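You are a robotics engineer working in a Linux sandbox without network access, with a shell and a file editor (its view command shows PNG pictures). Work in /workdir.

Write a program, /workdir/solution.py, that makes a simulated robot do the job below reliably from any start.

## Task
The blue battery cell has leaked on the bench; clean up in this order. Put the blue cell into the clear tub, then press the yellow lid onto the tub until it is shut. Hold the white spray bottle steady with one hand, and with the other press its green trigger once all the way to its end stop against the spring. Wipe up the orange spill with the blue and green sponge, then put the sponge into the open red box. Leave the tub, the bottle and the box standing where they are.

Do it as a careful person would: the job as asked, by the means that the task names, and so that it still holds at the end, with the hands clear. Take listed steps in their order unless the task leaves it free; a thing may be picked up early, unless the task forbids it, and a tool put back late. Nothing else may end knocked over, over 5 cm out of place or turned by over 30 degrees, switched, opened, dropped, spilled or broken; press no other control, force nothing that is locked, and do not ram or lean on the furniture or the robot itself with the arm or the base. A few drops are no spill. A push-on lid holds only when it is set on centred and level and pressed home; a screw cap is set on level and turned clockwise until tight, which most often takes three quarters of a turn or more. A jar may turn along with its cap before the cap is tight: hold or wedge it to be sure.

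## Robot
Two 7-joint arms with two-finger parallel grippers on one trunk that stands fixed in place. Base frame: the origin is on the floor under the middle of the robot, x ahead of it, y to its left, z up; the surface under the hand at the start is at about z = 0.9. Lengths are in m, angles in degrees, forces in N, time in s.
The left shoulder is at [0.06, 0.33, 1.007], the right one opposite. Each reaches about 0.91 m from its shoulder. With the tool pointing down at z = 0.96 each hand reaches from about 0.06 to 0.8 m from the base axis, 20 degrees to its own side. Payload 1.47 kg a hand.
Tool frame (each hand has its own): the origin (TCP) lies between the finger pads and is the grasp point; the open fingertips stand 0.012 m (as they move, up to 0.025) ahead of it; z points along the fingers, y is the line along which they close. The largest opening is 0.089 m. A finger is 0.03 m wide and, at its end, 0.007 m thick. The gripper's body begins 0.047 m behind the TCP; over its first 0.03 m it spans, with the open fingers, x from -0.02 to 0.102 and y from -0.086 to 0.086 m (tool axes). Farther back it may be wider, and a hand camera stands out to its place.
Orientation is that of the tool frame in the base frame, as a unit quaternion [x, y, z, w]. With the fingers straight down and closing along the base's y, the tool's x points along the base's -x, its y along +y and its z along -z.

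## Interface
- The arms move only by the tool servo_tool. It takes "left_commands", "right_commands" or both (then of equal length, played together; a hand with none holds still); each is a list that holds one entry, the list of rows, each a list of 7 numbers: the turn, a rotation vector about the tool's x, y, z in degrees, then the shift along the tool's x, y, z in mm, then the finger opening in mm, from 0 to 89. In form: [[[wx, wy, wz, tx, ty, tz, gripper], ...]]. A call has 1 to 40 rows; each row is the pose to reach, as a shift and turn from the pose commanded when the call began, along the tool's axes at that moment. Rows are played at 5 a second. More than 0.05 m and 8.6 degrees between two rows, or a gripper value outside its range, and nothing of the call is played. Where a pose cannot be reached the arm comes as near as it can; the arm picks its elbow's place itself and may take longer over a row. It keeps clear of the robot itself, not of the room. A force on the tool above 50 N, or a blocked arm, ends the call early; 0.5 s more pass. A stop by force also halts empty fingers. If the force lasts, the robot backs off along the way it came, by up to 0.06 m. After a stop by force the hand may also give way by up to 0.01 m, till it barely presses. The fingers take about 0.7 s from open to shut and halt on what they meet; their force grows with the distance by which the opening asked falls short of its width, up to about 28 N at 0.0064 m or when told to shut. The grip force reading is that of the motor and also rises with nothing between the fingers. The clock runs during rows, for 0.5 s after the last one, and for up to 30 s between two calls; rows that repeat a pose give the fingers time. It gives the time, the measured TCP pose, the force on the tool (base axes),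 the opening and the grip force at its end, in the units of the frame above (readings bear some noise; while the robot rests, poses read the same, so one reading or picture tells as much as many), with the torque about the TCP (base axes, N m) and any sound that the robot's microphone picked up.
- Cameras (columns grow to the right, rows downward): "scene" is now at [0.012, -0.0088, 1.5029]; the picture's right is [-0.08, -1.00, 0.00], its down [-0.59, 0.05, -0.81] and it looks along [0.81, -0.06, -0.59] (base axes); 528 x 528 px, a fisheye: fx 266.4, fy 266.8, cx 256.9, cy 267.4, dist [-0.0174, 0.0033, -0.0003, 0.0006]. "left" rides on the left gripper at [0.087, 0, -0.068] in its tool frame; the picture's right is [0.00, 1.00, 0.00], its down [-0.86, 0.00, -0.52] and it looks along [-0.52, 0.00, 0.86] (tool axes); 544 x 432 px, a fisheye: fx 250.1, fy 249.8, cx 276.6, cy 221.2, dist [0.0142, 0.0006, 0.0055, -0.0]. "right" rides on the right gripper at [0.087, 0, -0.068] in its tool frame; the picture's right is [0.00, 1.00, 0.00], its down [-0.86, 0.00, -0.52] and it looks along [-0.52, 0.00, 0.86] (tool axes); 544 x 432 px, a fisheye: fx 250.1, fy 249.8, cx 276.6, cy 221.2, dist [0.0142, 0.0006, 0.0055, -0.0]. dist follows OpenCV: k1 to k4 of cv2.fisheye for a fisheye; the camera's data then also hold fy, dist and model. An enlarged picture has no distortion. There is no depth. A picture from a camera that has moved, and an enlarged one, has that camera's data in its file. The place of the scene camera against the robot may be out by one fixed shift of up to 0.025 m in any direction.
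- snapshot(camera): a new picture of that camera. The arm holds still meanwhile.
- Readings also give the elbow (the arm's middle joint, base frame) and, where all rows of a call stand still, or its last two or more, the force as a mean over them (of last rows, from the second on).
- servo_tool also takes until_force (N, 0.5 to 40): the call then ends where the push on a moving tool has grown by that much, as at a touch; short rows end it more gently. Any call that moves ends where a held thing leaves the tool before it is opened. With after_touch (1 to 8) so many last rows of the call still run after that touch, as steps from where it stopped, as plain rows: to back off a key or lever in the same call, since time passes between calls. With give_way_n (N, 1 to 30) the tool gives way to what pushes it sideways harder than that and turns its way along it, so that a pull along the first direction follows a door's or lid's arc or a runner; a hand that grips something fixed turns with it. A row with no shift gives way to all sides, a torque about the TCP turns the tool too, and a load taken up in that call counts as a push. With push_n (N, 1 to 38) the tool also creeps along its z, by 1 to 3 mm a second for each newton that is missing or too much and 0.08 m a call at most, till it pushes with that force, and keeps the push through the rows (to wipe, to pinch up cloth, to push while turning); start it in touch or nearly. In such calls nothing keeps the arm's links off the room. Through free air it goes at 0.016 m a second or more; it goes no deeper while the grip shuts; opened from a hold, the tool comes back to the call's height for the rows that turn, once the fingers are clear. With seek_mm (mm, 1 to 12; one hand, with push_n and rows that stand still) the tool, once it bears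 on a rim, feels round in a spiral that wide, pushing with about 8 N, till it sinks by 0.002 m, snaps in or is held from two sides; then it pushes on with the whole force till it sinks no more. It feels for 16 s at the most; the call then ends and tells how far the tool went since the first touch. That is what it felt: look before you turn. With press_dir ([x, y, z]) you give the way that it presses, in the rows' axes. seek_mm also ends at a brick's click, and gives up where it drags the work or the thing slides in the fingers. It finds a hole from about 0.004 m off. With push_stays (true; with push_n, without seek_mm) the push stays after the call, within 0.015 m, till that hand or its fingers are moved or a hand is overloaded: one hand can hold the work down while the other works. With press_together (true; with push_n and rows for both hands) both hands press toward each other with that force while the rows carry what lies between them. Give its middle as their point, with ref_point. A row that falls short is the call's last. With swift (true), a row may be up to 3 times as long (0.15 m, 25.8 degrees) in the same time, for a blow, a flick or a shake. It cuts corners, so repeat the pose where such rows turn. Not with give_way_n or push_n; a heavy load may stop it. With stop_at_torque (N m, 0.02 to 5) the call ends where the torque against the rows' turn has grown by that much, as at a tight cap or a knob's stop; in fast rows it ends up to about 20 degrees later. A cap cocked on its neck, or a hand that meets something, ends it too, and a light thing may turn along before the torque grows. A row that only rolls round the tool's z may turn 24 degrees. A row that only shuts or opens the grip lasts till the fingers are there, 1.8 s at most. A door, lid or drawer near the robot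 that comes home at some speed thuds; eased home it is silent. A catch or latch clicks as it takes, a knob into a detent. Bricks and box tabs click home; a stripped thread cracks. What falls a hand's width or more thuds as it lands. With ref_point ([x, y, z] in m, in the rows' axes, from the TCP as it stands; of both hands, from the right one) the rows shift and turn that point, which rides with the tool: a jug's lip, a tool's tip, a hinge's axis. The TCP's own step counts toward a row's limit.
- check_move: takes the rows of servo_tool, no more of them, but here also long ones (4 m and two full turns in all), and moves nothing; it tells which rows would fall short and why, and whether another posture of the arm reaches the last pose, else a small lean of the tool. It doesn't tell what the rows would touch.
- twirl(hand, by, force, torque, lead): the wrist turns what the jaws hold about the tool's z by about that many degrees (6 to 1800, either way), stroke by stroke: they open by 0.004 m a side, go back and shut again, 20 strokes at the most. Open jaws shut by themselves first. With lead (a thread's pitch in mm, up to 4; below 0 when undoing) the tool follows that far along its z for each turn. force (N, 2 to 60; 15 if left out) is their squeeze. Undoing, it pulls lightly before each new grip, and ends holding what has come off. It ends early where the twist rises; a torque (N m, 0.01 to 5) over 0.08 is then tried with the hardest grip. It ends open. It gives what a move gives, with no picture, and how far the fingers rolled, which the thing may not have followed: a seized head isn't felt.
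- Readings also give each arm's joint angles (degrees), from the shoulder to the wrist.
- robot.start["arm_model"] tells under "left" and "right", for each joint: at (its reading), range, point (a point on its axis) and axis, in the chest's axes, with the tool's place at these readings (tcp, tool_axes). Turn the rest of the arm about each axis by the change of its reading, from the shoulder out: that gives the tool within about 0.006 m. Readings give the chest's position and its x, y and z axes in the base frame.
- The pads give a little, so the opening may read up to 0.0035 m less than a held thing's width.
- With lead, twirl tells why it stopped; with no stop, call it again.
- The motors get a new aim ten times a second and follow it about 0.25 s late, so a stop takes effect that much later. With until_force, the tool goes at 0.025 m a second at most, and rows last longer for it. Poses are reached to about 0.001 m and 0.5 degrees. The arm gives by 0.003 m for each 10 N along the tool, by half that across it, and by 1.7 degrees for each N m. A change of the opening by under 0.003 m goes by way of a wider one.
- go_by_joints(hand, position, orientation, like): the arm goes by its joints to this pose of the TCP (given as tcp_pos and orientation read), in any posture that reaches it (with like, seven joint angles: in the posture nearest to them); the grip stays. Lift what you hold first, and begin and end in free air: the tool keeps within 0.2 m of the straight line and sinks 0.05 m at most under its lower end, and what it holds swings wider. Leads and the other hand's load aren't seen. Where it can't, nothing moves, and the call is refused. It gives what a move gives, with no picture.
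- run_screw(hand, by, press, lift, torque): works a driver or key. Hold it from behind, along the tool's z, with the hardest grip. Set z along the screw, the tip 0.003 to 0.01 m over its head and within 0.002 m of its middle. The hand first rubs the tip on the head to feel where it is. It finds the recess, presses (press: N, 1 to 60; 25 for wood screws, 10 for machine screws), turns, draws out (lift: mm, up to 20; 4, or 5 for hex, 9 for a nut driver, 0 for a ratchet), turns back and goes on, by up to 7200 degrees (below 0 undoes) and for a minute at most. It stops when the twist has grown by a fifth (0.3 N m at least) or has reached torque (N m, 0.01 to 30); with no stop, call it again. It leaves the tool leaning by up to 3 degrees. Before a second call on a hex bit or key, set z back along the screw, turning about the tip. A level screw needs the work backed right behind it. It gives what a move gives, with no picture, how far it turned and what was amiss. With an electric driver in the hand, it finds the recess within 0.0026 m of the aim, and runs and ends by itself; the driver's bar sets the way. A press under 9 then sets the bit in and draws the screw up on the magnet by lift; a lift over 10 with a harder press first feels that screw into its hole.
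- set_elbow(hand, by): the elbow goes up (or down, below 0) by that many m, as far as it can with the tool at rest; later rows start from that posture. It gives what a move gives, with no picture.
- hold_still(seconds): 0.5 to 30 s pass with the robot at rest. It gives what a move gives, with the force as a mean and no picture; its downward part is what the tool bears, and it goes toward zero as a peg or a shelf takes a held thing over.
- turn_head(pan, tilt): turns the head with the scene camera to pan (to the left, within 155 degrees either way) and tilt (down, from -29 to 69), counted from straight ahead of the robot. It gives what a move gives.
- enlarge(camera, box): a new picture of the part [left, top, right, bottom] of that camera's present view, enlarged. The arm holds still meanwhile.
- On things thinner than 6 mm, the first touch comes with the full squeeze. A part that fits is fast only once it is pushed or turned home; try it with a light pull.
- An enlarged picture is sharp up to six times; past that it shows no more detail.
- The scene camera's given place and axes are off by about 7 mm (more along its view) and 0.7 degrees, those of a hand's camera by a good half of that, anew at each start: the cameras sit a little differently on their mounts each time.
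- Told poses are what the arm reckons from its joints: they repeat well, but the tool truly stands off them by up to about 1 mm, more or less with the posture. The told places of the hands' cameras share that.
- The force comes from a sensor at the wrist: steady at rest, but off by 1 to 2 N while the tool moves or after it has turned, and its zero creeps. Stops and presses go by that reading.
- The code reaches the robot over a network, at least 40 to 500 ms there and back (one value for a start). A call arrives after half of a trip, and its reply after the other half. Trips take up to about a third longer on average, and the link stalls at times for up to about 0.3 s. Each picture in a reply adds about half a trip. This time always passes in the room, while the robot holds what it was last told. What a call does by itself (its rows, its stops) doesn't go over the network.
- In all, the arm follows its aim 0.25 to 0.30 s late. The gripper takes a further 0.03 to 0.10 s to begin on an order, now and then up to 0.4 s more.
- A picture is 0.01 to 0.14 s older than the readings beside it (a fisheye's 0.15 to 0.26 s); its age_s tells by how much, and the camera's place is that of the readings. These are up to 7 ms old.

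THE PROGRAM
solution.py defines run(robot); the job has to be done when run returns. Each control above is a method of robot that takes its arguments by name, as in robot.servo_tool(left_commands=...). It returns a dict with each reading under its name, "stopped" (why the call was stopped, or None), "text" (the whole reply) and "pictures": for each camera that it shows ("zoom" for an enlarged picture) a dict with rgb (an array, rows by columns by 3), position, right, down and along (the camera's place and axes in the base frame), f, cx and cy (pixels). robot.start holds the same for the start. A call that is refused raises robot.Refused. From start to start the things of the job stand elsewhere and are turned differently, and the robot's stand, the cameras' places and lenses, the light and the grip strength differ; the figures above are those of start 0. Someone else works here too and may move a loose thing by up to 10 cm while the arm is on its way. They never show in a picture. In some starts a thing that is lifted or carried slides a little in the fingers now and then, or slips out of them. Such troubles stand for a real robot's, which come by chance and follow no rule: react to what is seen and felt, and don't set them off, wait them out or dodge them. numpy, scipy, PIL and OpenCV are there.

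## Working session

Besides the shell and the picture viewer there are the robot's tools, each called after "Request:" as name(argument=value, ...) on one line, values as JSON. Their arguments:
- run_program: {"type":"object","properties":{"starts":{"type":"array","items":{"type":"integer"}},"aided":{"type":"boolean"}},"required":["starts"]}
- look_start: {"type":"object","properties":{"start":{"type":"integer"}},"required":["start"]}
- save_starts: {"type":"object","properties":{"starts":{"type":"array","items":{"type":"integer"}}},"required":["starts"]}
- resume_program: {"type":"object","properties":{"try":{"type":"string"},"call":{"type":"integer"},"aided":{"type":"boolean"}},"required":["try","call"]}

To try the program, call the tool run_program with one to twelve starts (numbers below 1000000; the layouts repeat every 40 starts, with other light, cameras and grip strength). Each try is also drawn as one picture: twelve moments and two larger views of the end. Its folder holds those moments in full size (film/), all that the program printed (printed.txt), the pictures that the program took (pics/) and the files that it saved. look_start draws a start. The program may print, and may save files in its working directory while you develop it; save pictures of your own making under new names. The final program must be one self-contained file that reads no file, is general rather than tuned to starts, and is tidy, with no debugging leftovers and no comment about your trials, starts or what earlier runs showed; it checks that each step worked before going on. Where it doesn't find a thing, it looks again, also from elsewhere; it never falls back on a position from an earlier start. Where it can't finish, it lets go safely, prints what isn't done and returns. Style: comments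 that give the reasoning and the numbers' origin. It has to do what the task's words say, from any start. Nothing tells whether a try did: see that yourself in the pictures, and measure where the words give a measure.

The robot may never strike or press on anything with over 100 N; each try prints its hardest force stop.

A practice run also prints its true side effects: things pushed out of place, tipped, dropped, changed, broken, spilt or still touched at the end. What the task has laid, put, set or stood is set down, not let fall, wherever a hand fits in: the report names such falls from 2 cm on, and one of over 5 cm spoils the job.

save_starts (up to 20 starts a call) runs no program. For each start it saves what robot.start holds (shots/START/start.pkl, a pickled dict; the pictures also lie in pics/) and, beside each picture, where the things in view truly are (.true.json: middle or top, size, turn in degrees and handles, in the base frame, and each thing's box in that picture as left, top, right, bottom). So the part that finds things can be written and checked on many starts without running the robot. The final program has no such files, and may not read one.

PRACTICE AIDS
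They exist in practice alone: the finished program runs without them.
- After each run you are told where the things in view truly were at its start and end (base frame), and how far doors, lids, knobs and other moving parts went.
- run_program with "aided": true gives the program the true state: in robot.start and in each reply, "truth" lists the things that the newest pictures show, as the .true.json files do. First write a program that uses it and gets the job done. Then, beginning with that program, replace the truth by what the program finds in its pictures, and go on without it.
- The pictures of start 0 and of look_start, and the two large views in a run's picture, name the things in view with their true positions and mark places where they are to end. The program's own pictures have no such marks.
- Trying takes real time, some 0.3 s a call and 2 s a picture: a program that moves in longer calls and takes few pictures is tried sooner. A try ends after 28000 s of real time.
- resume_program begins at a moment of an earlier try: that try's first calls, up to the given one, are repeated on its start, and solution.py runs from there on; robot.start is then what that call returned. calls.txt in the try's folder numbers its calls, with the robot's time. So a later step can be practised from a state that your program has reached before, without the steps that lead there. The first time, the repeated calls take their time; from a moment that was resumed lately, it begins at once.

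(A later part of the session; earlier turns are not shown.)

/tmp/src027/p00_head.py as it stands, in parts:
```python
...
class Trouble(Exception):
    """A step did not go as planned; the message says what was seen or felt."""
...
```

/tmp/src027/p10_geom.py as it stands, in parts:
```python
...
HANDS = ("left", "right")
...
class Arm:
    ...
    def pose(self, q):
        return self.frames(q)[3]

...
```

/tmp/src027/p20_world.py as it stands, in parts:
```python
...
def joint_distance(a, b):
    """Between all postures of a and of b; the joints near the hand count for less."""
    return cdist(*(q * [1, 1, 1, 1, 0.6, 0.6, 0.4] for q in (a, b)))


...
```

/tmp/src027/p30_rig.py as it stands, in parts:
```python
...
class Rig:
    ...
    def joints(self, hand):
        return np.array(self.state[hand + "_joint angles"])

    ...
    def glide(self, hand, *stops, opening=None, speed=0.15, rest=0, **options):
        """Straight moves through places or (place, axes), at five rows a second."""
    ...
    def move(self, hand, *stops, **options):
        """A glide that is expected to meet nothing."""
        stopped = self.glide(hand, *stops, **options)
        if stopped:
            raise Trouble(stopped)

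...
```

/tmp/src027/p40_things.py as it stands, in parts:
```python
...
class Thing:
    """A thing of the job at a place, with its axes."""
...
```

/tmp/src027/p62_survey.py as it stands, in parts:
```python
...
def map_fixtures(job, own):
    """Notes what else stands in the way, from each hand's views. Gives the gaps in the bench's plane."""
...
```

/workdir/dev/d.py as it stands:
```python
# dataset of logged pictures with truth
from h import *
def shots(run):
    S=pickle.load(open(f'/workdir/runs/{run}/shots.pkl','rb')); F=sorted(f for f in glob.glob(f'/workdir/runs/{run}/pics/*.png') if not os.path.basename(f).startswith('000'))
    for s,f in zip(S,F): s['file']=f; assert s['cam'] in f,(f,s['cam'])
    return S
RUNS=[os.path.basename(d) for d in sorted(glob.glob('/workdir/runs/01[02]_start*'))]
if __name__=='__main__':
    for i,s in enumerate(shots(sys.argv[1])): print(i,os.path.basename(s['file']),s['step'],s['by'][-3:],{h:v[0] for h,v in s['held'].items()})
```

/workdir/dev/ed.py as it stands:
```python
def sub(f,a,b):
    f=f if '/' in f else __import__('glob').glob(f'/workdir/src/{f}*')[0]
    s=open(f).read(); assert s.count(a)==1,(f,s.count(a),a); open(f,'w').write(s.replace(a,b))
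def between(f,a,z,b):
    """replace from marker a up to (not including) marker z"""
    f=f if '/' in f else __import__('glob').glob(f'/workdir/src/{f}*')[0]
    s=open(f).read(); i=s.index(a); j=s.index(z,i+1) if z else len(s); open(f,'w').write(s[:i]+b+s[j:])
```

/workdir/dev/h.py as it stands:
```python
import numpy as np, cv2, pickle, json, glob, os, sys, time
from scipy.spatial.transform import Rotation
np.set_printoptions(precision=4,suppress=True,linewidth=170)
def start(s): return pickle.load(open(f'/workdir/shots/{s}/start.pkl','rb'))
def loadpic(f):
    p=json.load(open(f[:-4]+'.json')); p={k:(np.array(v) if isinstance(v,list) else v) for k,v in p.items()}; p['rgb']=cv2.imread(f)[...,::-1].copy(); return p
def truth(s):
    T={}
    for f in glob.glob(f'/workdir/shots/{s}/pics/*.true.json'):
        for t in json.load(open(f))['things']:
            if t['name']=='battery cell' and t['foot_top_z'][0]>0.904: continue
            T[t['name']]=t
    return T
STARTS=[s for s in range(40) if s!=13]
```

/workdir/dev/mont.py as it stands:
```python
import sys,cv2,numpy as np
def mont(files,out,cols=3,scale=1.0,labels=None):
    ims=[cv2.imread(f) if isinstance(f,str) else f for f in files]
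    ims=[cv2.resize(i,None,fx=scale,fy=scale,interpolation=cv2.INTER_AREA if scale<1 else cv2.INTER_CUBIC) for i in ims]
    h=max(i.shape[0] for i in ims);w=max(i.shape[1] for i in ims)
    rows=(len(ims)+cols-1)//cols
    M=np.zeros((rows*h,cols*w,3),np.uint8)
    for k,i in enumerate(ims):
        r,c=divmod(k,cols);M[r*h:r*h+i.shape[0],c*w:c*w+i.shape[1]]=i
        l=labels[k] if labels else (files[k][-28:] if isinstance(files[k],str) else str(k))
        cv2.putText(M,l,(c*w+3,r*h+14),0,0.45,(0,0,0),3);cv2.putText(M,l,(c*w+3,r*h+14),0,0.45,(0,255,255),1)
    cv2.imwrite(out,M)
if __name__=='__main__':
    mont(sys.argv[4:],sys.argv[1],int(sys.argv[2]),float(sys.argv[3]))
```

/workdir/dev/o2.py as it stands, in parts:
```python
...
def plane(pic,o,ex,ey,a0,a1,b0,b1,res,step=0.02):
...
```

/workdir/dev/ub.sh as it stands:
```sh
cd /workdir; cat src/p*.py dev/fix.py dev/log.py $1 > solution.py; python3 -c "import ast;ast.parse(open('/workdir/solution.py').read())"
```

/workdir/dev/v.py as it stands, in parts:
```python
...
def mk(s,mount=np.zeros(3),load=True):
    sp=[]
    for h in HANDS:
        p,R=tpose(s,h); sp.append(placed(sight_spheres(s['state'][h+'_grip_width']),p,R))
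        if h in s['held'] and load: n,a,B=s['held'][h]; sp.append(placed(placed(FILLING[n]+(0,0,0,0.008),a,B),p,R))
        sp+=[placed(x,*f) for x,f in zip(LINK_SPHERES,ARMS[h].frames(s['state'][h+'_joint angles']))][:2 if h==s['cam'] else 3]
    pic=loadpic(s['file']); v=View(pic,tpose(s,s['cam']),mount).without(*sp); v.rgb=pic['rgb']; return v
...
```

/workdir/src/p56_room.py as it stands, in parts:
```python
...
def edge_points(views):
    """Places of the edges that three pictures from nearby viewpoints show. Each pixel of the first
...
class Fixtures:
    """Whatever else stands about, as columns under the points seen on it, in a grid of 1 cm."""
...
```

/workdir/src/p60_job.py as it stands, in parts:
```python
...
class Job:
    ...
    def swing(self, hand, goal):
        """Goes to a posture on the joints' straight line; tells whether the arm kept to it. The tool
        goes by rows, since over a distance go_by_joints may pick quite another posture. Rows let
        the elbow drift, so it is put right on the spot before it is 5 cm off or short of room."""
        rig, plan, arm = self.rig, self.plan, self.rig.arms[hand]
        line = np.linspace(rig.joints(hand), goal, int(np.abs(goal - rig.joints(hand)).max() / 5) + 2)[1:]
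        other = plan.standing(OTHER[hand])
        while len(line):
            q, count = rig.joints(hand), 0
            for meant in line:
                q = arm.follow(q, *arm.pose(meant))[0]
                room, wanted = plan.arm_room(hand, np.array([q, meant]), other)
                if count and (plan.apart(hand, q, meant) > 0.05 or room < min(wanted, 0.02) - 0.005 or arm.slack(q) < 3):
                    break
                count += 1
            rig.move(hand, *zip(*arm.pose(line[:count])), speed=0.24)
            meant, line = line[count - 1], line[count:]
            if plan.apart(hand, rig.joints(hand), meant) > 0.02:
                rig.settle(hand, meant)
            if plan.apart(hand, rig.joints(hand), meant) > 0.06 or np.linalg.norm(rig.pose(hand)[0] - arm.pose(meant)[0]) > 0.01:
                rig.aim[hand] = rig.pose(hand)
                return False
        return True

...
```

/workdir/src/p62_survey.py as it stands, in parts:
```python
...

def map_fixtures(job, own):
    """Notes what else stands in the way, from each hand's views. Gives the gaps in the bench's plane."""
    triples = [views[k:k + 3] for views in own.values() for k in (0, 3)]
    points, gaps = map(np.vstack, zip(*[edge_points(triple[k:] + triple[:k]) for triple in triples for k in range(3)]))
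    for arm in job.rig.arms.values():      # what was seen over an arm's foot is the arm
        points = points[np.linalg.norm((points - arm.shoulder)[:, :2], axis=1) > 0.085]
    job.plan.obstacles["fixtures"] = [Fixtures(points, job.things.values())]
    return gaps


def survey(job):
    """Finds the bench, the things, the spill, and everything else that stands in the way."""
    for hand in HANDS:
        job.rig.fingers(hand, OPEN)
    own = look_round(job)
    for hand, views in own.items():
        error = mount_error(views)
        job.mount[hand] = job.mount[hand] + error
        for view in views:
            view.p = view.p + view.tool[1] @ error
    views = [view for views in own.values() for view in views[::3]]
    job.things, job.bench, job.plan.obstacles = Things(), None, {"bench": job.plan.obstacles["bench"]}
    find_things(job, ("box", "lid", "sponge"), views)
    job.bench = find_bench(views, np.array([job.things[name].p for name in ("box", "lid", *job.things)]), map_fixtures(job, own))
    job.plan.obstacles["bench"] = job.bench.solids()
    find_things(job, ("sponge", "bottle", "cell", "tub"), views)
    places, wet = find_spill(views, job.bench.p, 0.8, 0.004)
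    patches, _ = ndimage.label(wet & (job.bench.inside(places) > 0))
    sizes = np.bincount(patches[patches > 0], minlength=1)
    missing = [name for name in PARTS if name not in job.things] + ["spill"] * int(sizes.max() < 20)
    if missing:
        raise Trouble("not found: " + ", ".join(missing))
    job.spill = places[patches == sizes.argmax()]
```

```bash
cd /workdir; sed -n '/== spray/,$p' runs/028_start21/log.txt | grep -v 'snapshot' | grep -n -B3 'TROUBLE\|moved contact' | cut -c1-210 | head -90
```

```text
28-340 servo r 642.9 [0.7167, 0.1877, 1.1047] F [0.0, 0.0, 0.0] w 0.0499 0.0   the left upper arm leant on something, up to 15 N stops so far: 1
29-341 servo r 644.6 [0.6544, 0.1725, 1.1301] F [0.2, -0.4, -0.3] w 0.0499 0.1   the left upper arm leant on something, up to 21 N stops so far: 1
30-move:553 < swing:1142 < <genexpr>:1159 < go:1159 < push_trigger:2033 < spray:2138 < persist:2386 
31:TROUBLE While trying to spray once: stopped in row 8 (left hand): the arm was blocked (upper arm on something outside); the commanded pose is now the measured one
--
59-369 servo r 720.2 [0.7168, 0.1863, 1.1122] F [-0.1, 0.1, 0.0] w 0.0499 0.1   the left upper arm leant on something, up to 36 N hardest press of base, trunk or arm so far: 101 N stops so far: 2
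60-370 servo r 722.1 [0.6518, 0.1704, 1.1296] F [0.3, -0.1, 0.1] w 0.0499 0.0   the left upper arm leant on something, up to 18 N hardest press of base, trunk or arm so far: 101 N stops so far: 2
61-move:553 < swing:1142 < <genexpr>:1159 < go:1159 < push_trigger:2033 < spray:2138 < persist:2386 
62:TROUBLE While trying to spray once: stopped in row 12 (left hand): the arm was blocked (upper arm on something outside); the commanded pose is now the measured one
--
105-438 go_by r 869.4 [0.6365, 0.1848, 1.1706] F [-0.4, 0.4, -1.0] w 0.0499 0.0 6.0  hardest press of base, trunk or arm so far: 101 N stops so far: 2
106-   spot bottle 67 False q 0.75
107-441 servo r 872.4 [0.5739, 0.1787, 1.1886] F [6.8, 0.9, -0.7] w 0.0499 0.0   hardest press of base, trunk or arm so far: 101 N stops so far: 2
108:      moved contact arm [0.474, 0.2, 1.075] -> [0.471, 0.2, 1.075] tilt None yaw None 108.0
109-      moved start button [0.55, 0.353, 0.955] -> [0.549, 0.353, 0.957] tilt None yaw None -0.0
110-442 servo r 874.4 [0.5911, 0.1484, 1.0879] F [0.2, 1.9, -1.4] w 0.0499 0.2   hardest press of base, trunk or arm so far: 101 N stops so far: 2
111:      moved contact arm [0.471, 0.2, 1.075] -> [0.474, 0.2, 1.075] tilt None yaw None 108.0
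112-      moved start button [0.549, 0.353, 0.957] -> [0.55, 0.353, 0.955] tilt None yaw None -0.0
113-443 go_by r 875.6 [0.5898, 0.148, 1.0876] F [-0.1, 1.8, -1.3] w 0.0499 0.1 4.0  hardest press of base, trunk or arm so far: 101 N stops so far: 2
114-444 servo r 878.3 [0.5856, 0.1337, 1.0535] F [0.1, 4.6, -2.9] w 0.0499 0.0   hardest press of base, trunk or arm so far: 101 N stops so far: 2
115:      moved contact arm [0.474, 0.2, 1.075] -> [0.504, 0.2, 1.075] tilt None yaw None 71.7
--
120-   note bottle [0.73   0.1895 0.9   ] 5 up [0. 0. 1.] err [1. 1. 0.] 1
121-   spot bottle 68 True q 0.70
122-451 servo r 892.5 [0.5574, 0.1994, 1.1164] F [2.2, -8.1, 6.1] w 0.0504 1.4   hardest press of base, trunk or arm so far: 101 N stops so far: 2
123:      moved contact arm [0.504, 0.2, 1.075] -> [0.5, 0.2, 1.076] tilt None yaw None 76.8
124-452 go_by r 893.7 [0.5504, 0.2076, 1.1093] F [-0.3, 5.1, -2.6] w 0.0499 0.0 2.0  hardest press of base, trunk or arm so far: 101 N stops so far: 2
125:      moved contact arm [0.5, 0.2, 1.076] -> [0.49, 0.2, 1.077] tilt None yaw None 88.8
126-453 servo r 895.9 [0.4981, 0.2458, 1.108] F [-0.4, 3.7, -1.3] w 0.0499 0.2  stopped in row 7 (right hand): the force on the tool passed its limit at 50 N (the readings are from after the stop); th hardest p
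127:      moved contact arm [0.49, 0.2, 1.077] -> [0.451, 0.201, 1.075] tilt None yaw None 108.0
--
131-      moved start button [0.55, 0.353, 0.955] -> [0.548, 0.342, 0.955] tilt None yaw None -0.0
132-      moved cell analyser cord [0.321, 0.343, 0.906] -> [0.32, 0.346, 0.906] tilt None yaw None 
133-move:553 < swing:1142 < <genexpr>:1159 < go:1159 < approach:1300 < hold_bottle:2056 < spray:2136 < persist:2386 
134:TROUBLE While trying to spray once: stopped in row 7 (right hand): the force on the tool passed its limit at 50 N (the readings are from after the stop); the commanded pose is now the measured one
--
185-505 servo r 987.6 [0.7054, 0.1877, 1.1523] F [-0.2, -0.2, -0.1] w 0.0497 0.0   the left upper arm leant on something, up to 41 N hardest press of base, trunk or arm so far: 101 N stops so far: 4, the hardes
186-506 servo r 989.3 [0.6368, 0.1846, 1.17] F [-0.2, -0.2, 0.0] w 0.0497 0.1   the left upper arm leant on something, up to 36 N hardest press of base, trunk or arm so far: 101 N stops so far: 4, the hardest a
187-move:553 < swing:1142 < <genexpr>:1159 < go:1159 < push_trigger:2033 < spray:2138 < persist:2386 
188:TROUBLE While trying to spray once: stopped in row 20 (left hand): the arm was blocked (upper arm on something outside); the commanded pose is now the measured one
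--
230-550 servo r 1095.0 [0.7176, 0.1853, 1.1106] F [-0.3, 0.1, -0.1] w 0.0499 0.1   the left upper arm leant on something, up to 46 N hardest press of base, trunk or arm so far: 101 N stops so far: 5, the hardes
231-551 servo r 1096.7 [0.6526, 0.1623, 1.119] F [0.2, 0.2, -0.3] w 0.0499 0.1   the left upper arm leant on something, up to 15 N hardest press of base, trunk or arm so far: 101 N stops so far: 5, the hardest 
232-move:553 < swing:1142 < <genexpr>:1159 < go:1159 < push_trigger:2033 < spray:2138 < persist:2386 
233:TROUBLE While trying to spray once: stopped in row 3 (left hand): the arm was blocked (upper arm on something outside); the commanded pose is now the measured one
234-553 servo r 1101.5 [0.5961, 0.1425, 1.1266] F [0.1, 0.2, 0.2] w 0.0499 0.1   the left upper arm leant on something, up to 14 N hardest press of base, trunk or arm so far: 101 N stops so far: 5, the hardest 
235-554 servo l 1103.9 [0.7859, 0.2137, 1.274] F [3.9, 3.3, 2.6] w 0.0 22.1  stopped in row 2 (left hand): the arm was blocked (upper arm on something outside); the commanded pose is now the measur the left upp
236-move:553 < swing:1142 < <genexpr>:1159 < go:1159 < park:1174 < look_again:2367 < persist:2385 
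237:TROUBLE While trying to spray once: stopped in row 2 (left hand): the arm was blocked (upper arm on something outside); the commanded pose is now the measured one
--
267-583 servo r 1181.7 [0.703, 0.1877, 1.1594] F [-0.1, 0.3, 0.1] w 0.0497 0.1   the left upper arm leant on something, up to 8 N hardest press of base, trunk or arm so far: 101 N stops so far: 7, the hardest a
268-584 servo r 1183.5 [0.6429, 0.1775, 1.1946] F [0.0, -0.1, 0.0] w 0.0497 0.0   the left upper arm leant on something, up to 13 N hardest press of base, trunk or arm so far: 101 N stops so far: 7, the hardest
269-move:553 < swing:1142 < <genexpr>:1159 < go:1159 < push_trigger:2033 < spray:2138 < persist:2386 
270:TROUBLE While trying to spray once: stopped in row 7 (left hand): the arm was blocked (upper arm on something outside); the commanded pose is now the measured one
--
298-613 servo r 1264.2 [0.7052, 0.1862, 1.1548] F [0.0, 0.3, -0.2] w 0.0497 0.1   the left upper arm leant on something, up to 27 N hardest press of base, trunk or arm so far: 101 N stops so far: 8, the hardest
299-614 servo r 1266.0 [0.6456, 0.1753, 1.1901] F [0.1, 0.2, 0.0] w 0.0497 0.1   the left upper arm leant on something, up to 8 N hardest press of base, trunk or arm so far: 101 N stops so far: 8, the hardest a
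300-move:553 < swing:1142 < <genexpr>:1159 < go:1159 < push_trigger:2033 < spray:2138 < persist:2386 
301:TROUBLE While trying to spray once: stopped in row 3 (left hand): the arm was blocked (upper arm on something outside); the commanded pose is now the measured one
--
362-700 servo r 1433.9 [0.7052, 0.1848, 1.1555] F [0.0, -0.1, -0.1] w 0.0497 0.0   the left upper arm leant on something, up to 12 N hardest press of base, trunk or arm so far: 101 N stops so far: 9, the hardes
363-701 servo r 1435.7 [0.646, 0.1733, 1.1908] F [0.0, 0.0, 0.1] w 0.0497 0.2   the left upper arm leant on something, up to 8 N hardest press of base, trunk or arm so far: 101 N stops so far: 9, the hardest at
364-settle:570 < swing:1145 < <genexpr>:1159 < go:1159 < push_trigger:2033 < spray:2138 < persist:2386 
365:TROUBLE While trying to spray once: stopped (left hand): the arm was blocked (upper arm on something outside); the commanded pose is now the measured one
--
397-732 servo r 1521.0 [0.7037, 0.186, 1.155] F [0.1, 0.0, -0.2] w 0.0497 0.1   the left upper arm leant on something, up to 38 N hardest press of base, trunk or arm so far: 101 N stops so far: 10, the hardest 
398-733 servo r 1523.5 [0.6436, 0.1786, 1.1893] F [0.3, 0.1, 0.0] w 0.0497 0.1   the left upper arm leant on something, up to 28 N hardest press of base, trunk or arm so far: 101 N stops so far: 10, the hardest
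399-move:553 < swing:1142 < <genexpr>:1159 < go:1159 < push_trigger:2033 < spray:2138 < persist:2386 
400:TROUBLE While trying to spray once: stopped in row 30 (left hand): the arm was blocked; the commanded pose is now the measured one
--
402-735 servo r 1528.2 [0.592, 0.1716, 1.2172] F [0.1, 0.0, -0.1] w 0.0497 0.0   the left upper arm leant on something, up to 23 N hardest press of base, trunk or arm so far: 101 N stops so far: 10, the hardest
403-736 servo l 1531.9 [0.6023, 0.5366, 1.4304] F [4.7, 3.1, 1.1] w 0.0 22.2  stopped in row 2 (left hand): the arm was blocked (upper arm on something outside); the commanded pose is now the measur the left up
404-move:553 < swing:1142 < <genexpr>:1159 < go:1159 < park:1174 < stand_clear:2399 < persist:2386 
405:TROUBLE While trying to take the hands clear: stopped in row 2 (left hand): the arm was blocked (upper arm on something outside); the commanded pose is now the measured one
406-739 servo l 1537.4 [0.6023, 0.5338, 1.4324] F [4.1, 2.9, 2.6] w 0.0 22.3  stopped in row 2 (left hand): the arm was blocked (upper arm on something outside); the commanded pose is now the measur the left up
407-move:553 < swing:1142 < <genexpr>:1159 < go:1159 < park:1174 < stand_clear:2399 < persist:2386 
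408:TROUBLE While trying to take the hands clear: stopped in row 2 (left hand): the arm was blocked (upper arm on something outside); the commanded pose is now the measured one
```

View /workdir/runs/028_start21/film.png

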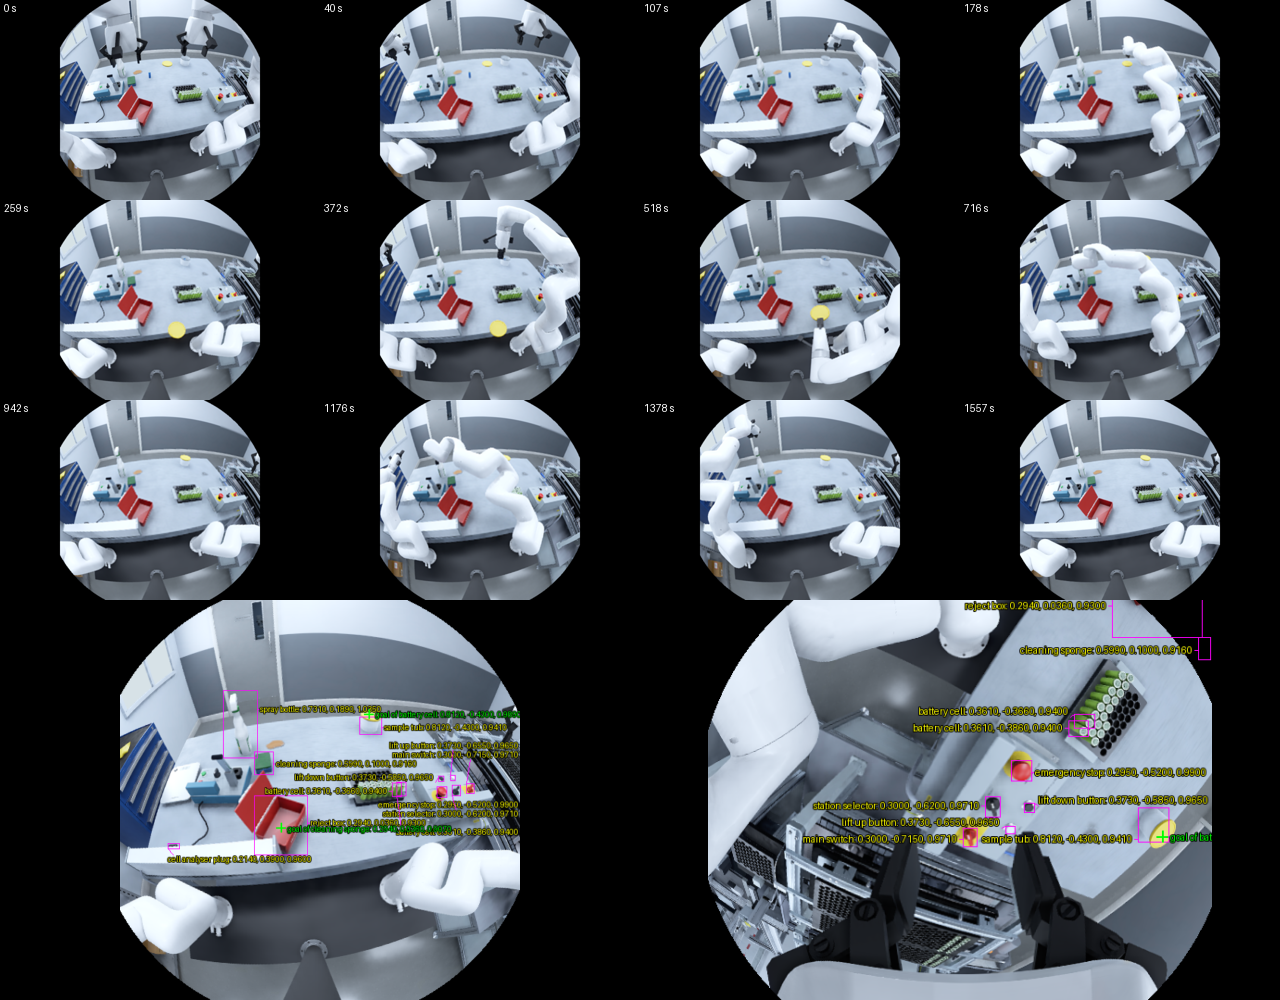

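```bash
cd /workdir/dev && export OMP_NUM_THREADS=1 OPENBLAS_NUM_THREADS=1 && sed -n '/== spray/,$p' ../runs/028_start21/log.txt | grep -v snapshot | sed -n '12,28p' | cut -c1-200; python3 d.py 028_start21 | awk '{print $1,$3,$4,$5,$6}' | grep -n 'scan' | awk -F: '{print $2}' | awk '{printf "%s ",$1}'; echo; cat > t38.py <<'EOF'
from v import *
r=sys.argv[1]; S=shots(r); idx=[i for i,s in enumerate(S) if s['by'][-1]=='scan']; ims=[]; L=[]
class J: pass
for k in range(0,len(idx),12)[:4]:
    ss=[S[i] for i in idx[k:k+12]]; M={s['cam']:s['mount'] for s in S[-20:]}
    own={h:[mk(s,M.get(h,s['mount'])) for s in ss if s['cam']==h] for h in HANDS}
    j=J(); j.rig=J(); j.rig.arms=ARMS; j.plan=J(); j.plan.obstacles={}; j.things={n:Thing(n,*v) for n,v in S[idx[k+11]+1]['things'].items()}
    map_fixtures(j,own); F=j.plan.obstacles['fixtures'][0]; pickle.dump(F.points,open(f'/tmp/fx{k}.pkl','wb'))
    H=(F.field==0).sum(-1)*0.01-0.04; H=H[25:135,60:210][::-1,::-1]
    im=cv2.applyColorMap((np.clip(H/0.26,0,1)*255).astype(np.uint8),cv2.COLORMAP_TURBO); im=cv2.resize(im,None,fx=5,fy=5,interpolation=cv2.INTER_NEAREST)
    for a in ARMS.values(): cv2.circle(im,(int((0.8-a.shoulder[1])*500),int((1.05-a.shoulder[0])*500)),42,(255,255,255),1)
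    ims.append(im); L.append(str(idx[k]))
mont(ims,'/tmp/m.png',2,1,L)
EOF
python3 t38.py 028_start21
```

```text
324 servo l 611.2 [0.2011, 0.4974, 1.3234] F [1.1, 0.4, 1.6] w 0.0 22.1  
325 go_by l 612.4 [0.2001, 0.4976, 1.3229] F [1.5, 0.5, 1.7] w 0.0 22.3 0.0 
326 servo l 613.5 [0.1607, 0.4998, 1.3203] F [1.9, 0.4, 1.4] w 0.0 21.5  
327 servo r 618.0 [0.4808, 0.0343, 1.3295] F [-0.8, -4.7, 5.3] w 0.0504 0.1  
328 servo r 620.4 [0.6531, 0.175, 1.1341] F [-1.8, -5.6, 5.6] w 0.0504 0.0  
329 go_by r 621.9 [0.6547, 0.1729, 1.1301] F [-0.8, -5.8, 5.4] w 0.0504 0.1 1.0 
   note bottle [0.7295 0.1903 0.9   ] -1 up [0. 0. 1.] err [ 1. -1.  0.] 1
   spot bottle 49 True q 0.68
332 servo r 624.3 [0.6547, 0.1714, 1.1304] F [-0.5, -5.9, 5.4] w 0.0504 0.1  
333 servo r 627.8 [0.7174, 0.188, 1.1037] F [0.0, 0.0, 0.0] w 0.0504 0.0  
334 servo r 629.0 [0.7176, 0.188, 1.1041] F [-0.1, -0.2, -0.1] w 0.0325 28.1  
335 servo l 629.9 [0.1604, 0.5001, 1.3204] F [1.2, 0.6, 1.7] w 0.0 21.9  
336 servo l 636.0 [0.7127, 0.3414, 1.1219] F [3.7, 1.6, 3.9] w 0.0 21.9  
337 go_by l 637.5 [0.7122, 0.3406, 1.1213] F [3.5, 2.1, 3.7] w 0.0 22.0 0.0 
338 servo l 639.6 [0.781, 0.4023, 1.0292] F [4.2, 2.2, 3.4] w 0.0 22.1  
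339 servo l 641.8 [0.799, 0.3284, 1.0378] F [4.2, 2.5, 3.6] w 0.0 22.3  stopped in row 8 (left hand): the arm was blocked (upper arm on something outside); the commanded pose is now the measur the lef
340 servo r 642.9 [0.7167, 0.1877, 1.1047] F [0.0, 0.0, 0.0] w 0.0499 0.0   the left upper arm leant on something, up to 15 N stops so far: 1
0 1 2 3 4 5 6 7 8 9 10 11 28 29 30 31 32 33 34 35 36 37 38 39 53 54 55 56 57 58 59 60 61 62 63 64 83 84 85 86 87 88 89 90 91 92 93 94 
```

View /tmp/m.png

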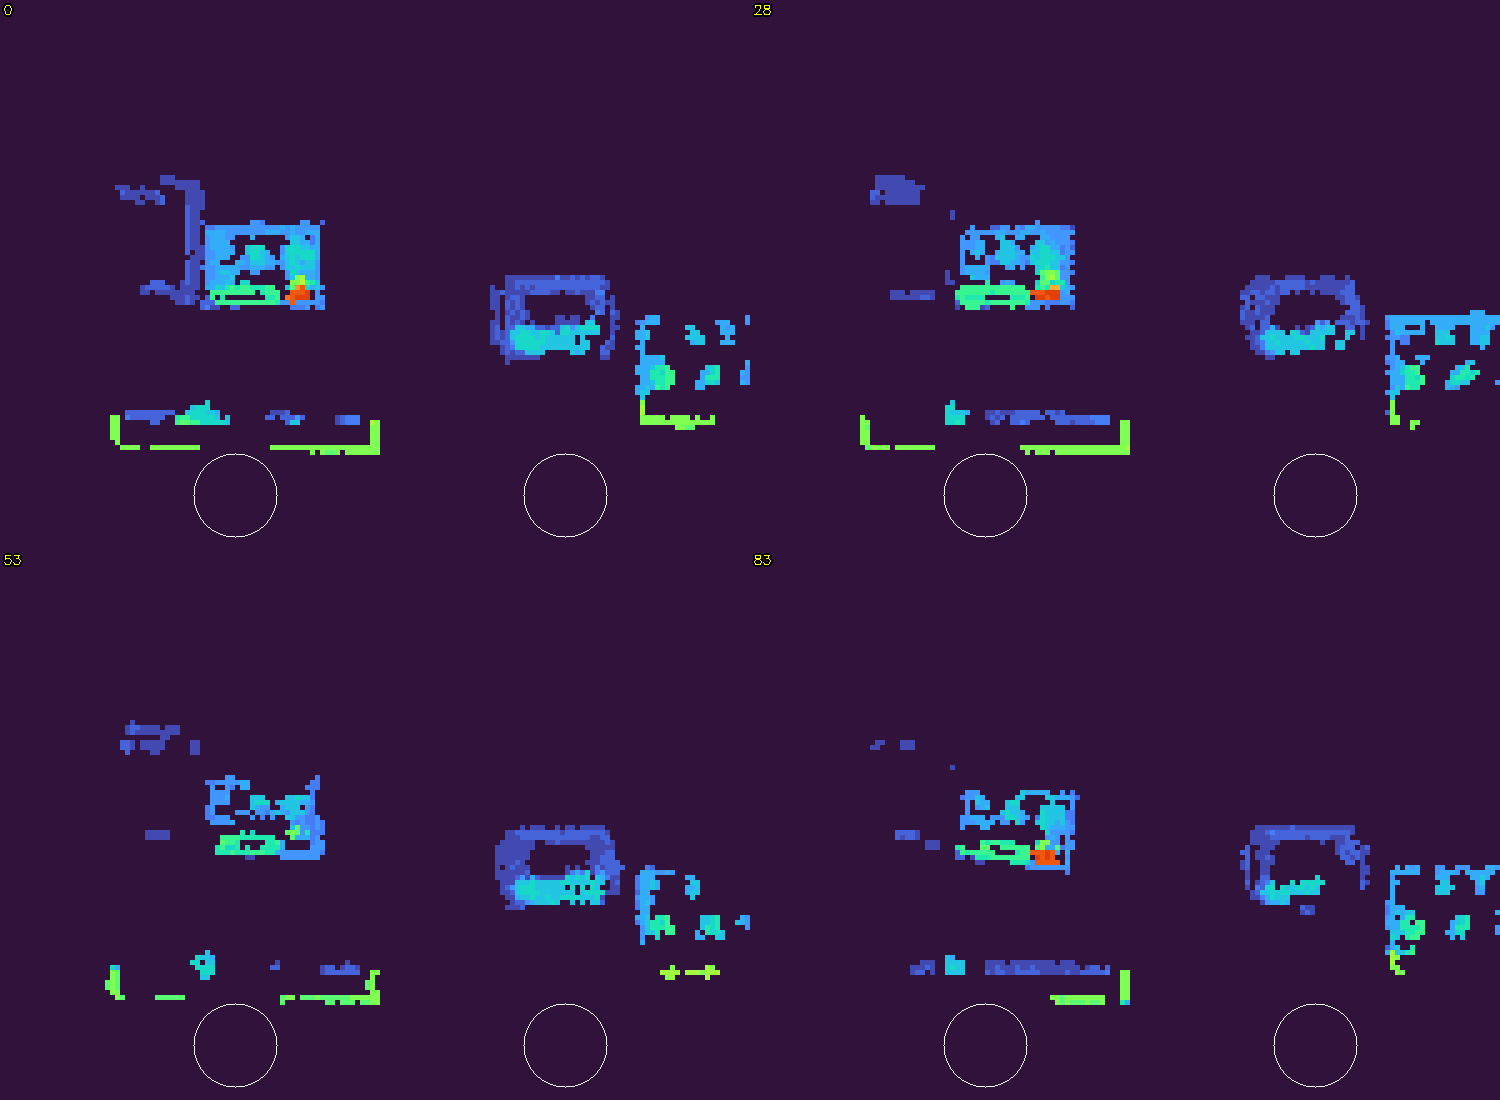

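```bash
cd /workdir/dev && export OMP_NUM_THREADS=1 OPENBLAS_NUM_THREADS=1 && python3 - <<'EOF'
from ed import *
between('p62','def map_fixtures','def survey','''def map_fixtures(job, own):
    """Notes what else stands in the way, from each hand's views. A thin part may be missed in one
    round, so the map before stays in force as well. Gives the gaps in the bench's plane."""
    triples = [views[k:k + 3] for views in own.values() for k in (0, 3)]
    points, gaps = map(np.vstack, zip(*[edge_points(triple[k:] + triple[:k]) for triple in triples for k in range(3)]))
    for arm in job.rig.arms.values():
        # An arm's root hides what stands close before it, so what shows to either side is joined up.
        apart = np.linalg.norm((points - arm.shoulder)[:, :2], axis=1)
        near = points[(apart > 0.085) & (apart < 0.2) & (points[:, 2] > arm.shoulder[2] - 0.03)]
        a, b = job.plan.random.choice(near, (2, 6 * len(near)))
        points = np.vstack([points, a + job.plan.random.random((len(a), 1)) * (b - a)])
        points = points[np.linalg.norm((points - arm.shoulder)[:, :2], axis=1) > 0.085]      # this is the arm's own foot
    job.plan.obstacles["fixtures"] = job.plan.obstacles.get("fixtures", [])[-1:] + [Fixtures(points, job.things.values())]
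    return gaps


''')
sub('p60','''            rig.move(hand, *zip(*arm.pose(line[:count])), speed=0.24)
''','''            piece = np.vstack([rig.joints(hand), line[:count]])
            stopped = rig.glide(hand, *zip(*arm.pose(piece[1:])), speed=0.24)
            if stopped:      # back the way that it came, by some 15 degrees
                here = joint_distance(rig.joints(hand)[None], piece).argmin()
                rig.glide(hand, *zip(*arm.pose(piece[max(here - 1, 0)::-1][:3])))
                raise Trouble(stopped)
''')
EOF
sed -i 's/j.plan.obstacles={};/j.plan.obstacles={}; j.plan.random=np.random.default_rng(0);/; s/\[:4\]:/[:int(sys.argv[2])]:/; s#/tmp/m.png#/tmp/m_"+r+".png#; s#'"'"'/tmp/m_"#"/tmp/m_"#; s#png'"'"',2,1#png",2,1#' t38.py; tail -1 t38.py; (python3 t38.py 028_start21 2 & python3 t38.py 028_start0 1; python3 t38.py 018_start7 1; wait); python3 mont.py /tmp/m.png 1 1 /tmp/m_028_start21.png /tmp/m_028_start0.png /tmp/m_018_start7.png; python3 -c "
import cv2,numpy as np
a,b,c=[cv2.imread(f'/tmp/m_{r}.png') for r in ('028_start21','028_start0','018_start7')]
cv2.imwrite('/tmp/m.png',cv2.resize(np.vstack([a,np.hstack([b[:,:750],c[:,:750]])]),None,fx=0.7,fy=0.7))"
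```

```text
mont(ims,"/tmp/m_"+r+".png",2,1,L)
```

View /tmp/m.png

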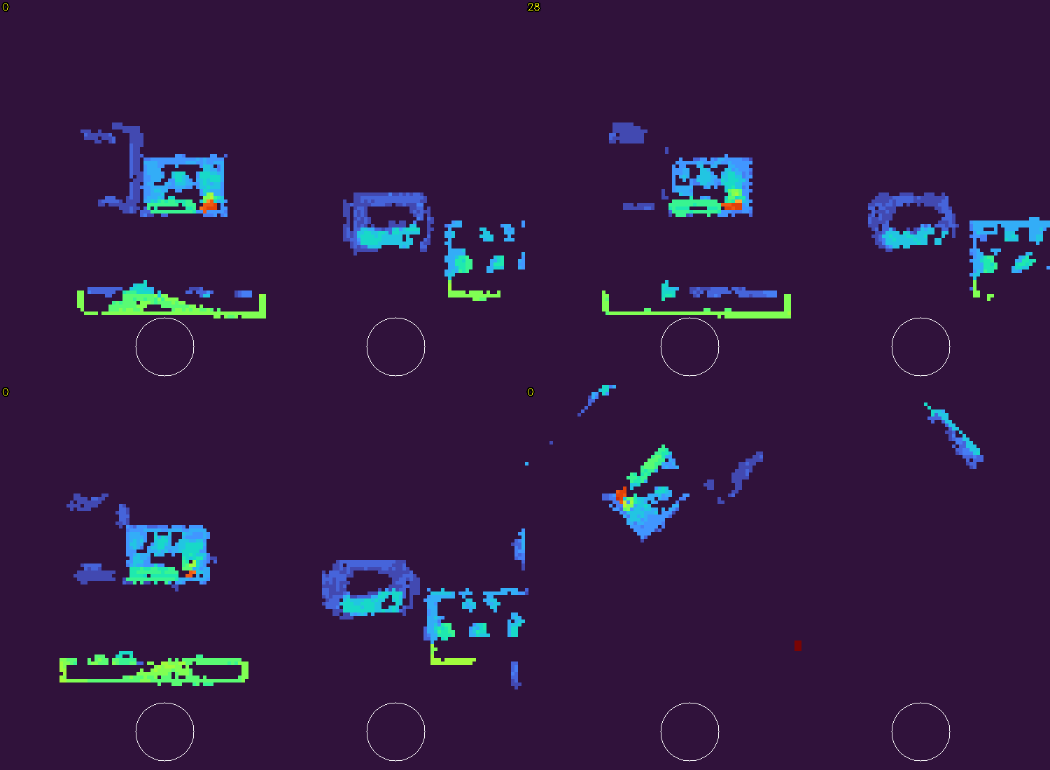

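```bash
cd /workdir; sh dev/ub.sh; grep -h TROUBLE runs/028_start{0,23,24,26,27,29}/log.txt; grep -n 'spot.*False\|find' runs/028_start27/log.txt | cut -c1-100; grep 'moved sample tub' runs/028_start27/log.txt | cut -c1-110
```

```text
TROUBLE While trying to look over the bench: not found: bottle
22:   find box [0, 3] 1.0 True q 0.88
24:   find lid [0, 3] 1.0 True q 0.85
26:   find sponge [0, 3] 1.0 True q 0.65
41:   find box [0, 6, 3, 9] 1.0 True q 0.91
43:   find lid [0, 6, 3, 9] 1.0 True q 0.89
45:   find sponge [0, 6, 3, 9] 1.0 True q 0.78
47:   find sponge [0, 6, 3, 9] 1.0 True q 0.78
49:   find bottle [0, 6, 3, 9] 1.0 True q 0.58
51:   find cell [0, 6, 3, 9] 1.0 True q 0.65
53:   find tub [0, 6, 3, 9] 1.0 True q 0.36
244:   spot bottle 30 False q 0.10
257:   spot bottle 32 False q 0.20
      moved sample tub [0.729, 0.375, 0.941] -> [0.723, 0.381, 0.941] tilt 0 yaw 119.0 
      moved sample tub [0.724, 0.38, 0.941] -> [0.714, 0.387, 0.941] tilt 0 yaw 121.0 
      moved sample tub [0.713, 0.387, 0.941] -> [0.706, 0.392, 0.941] tilt 0 yaw 121.0 
```

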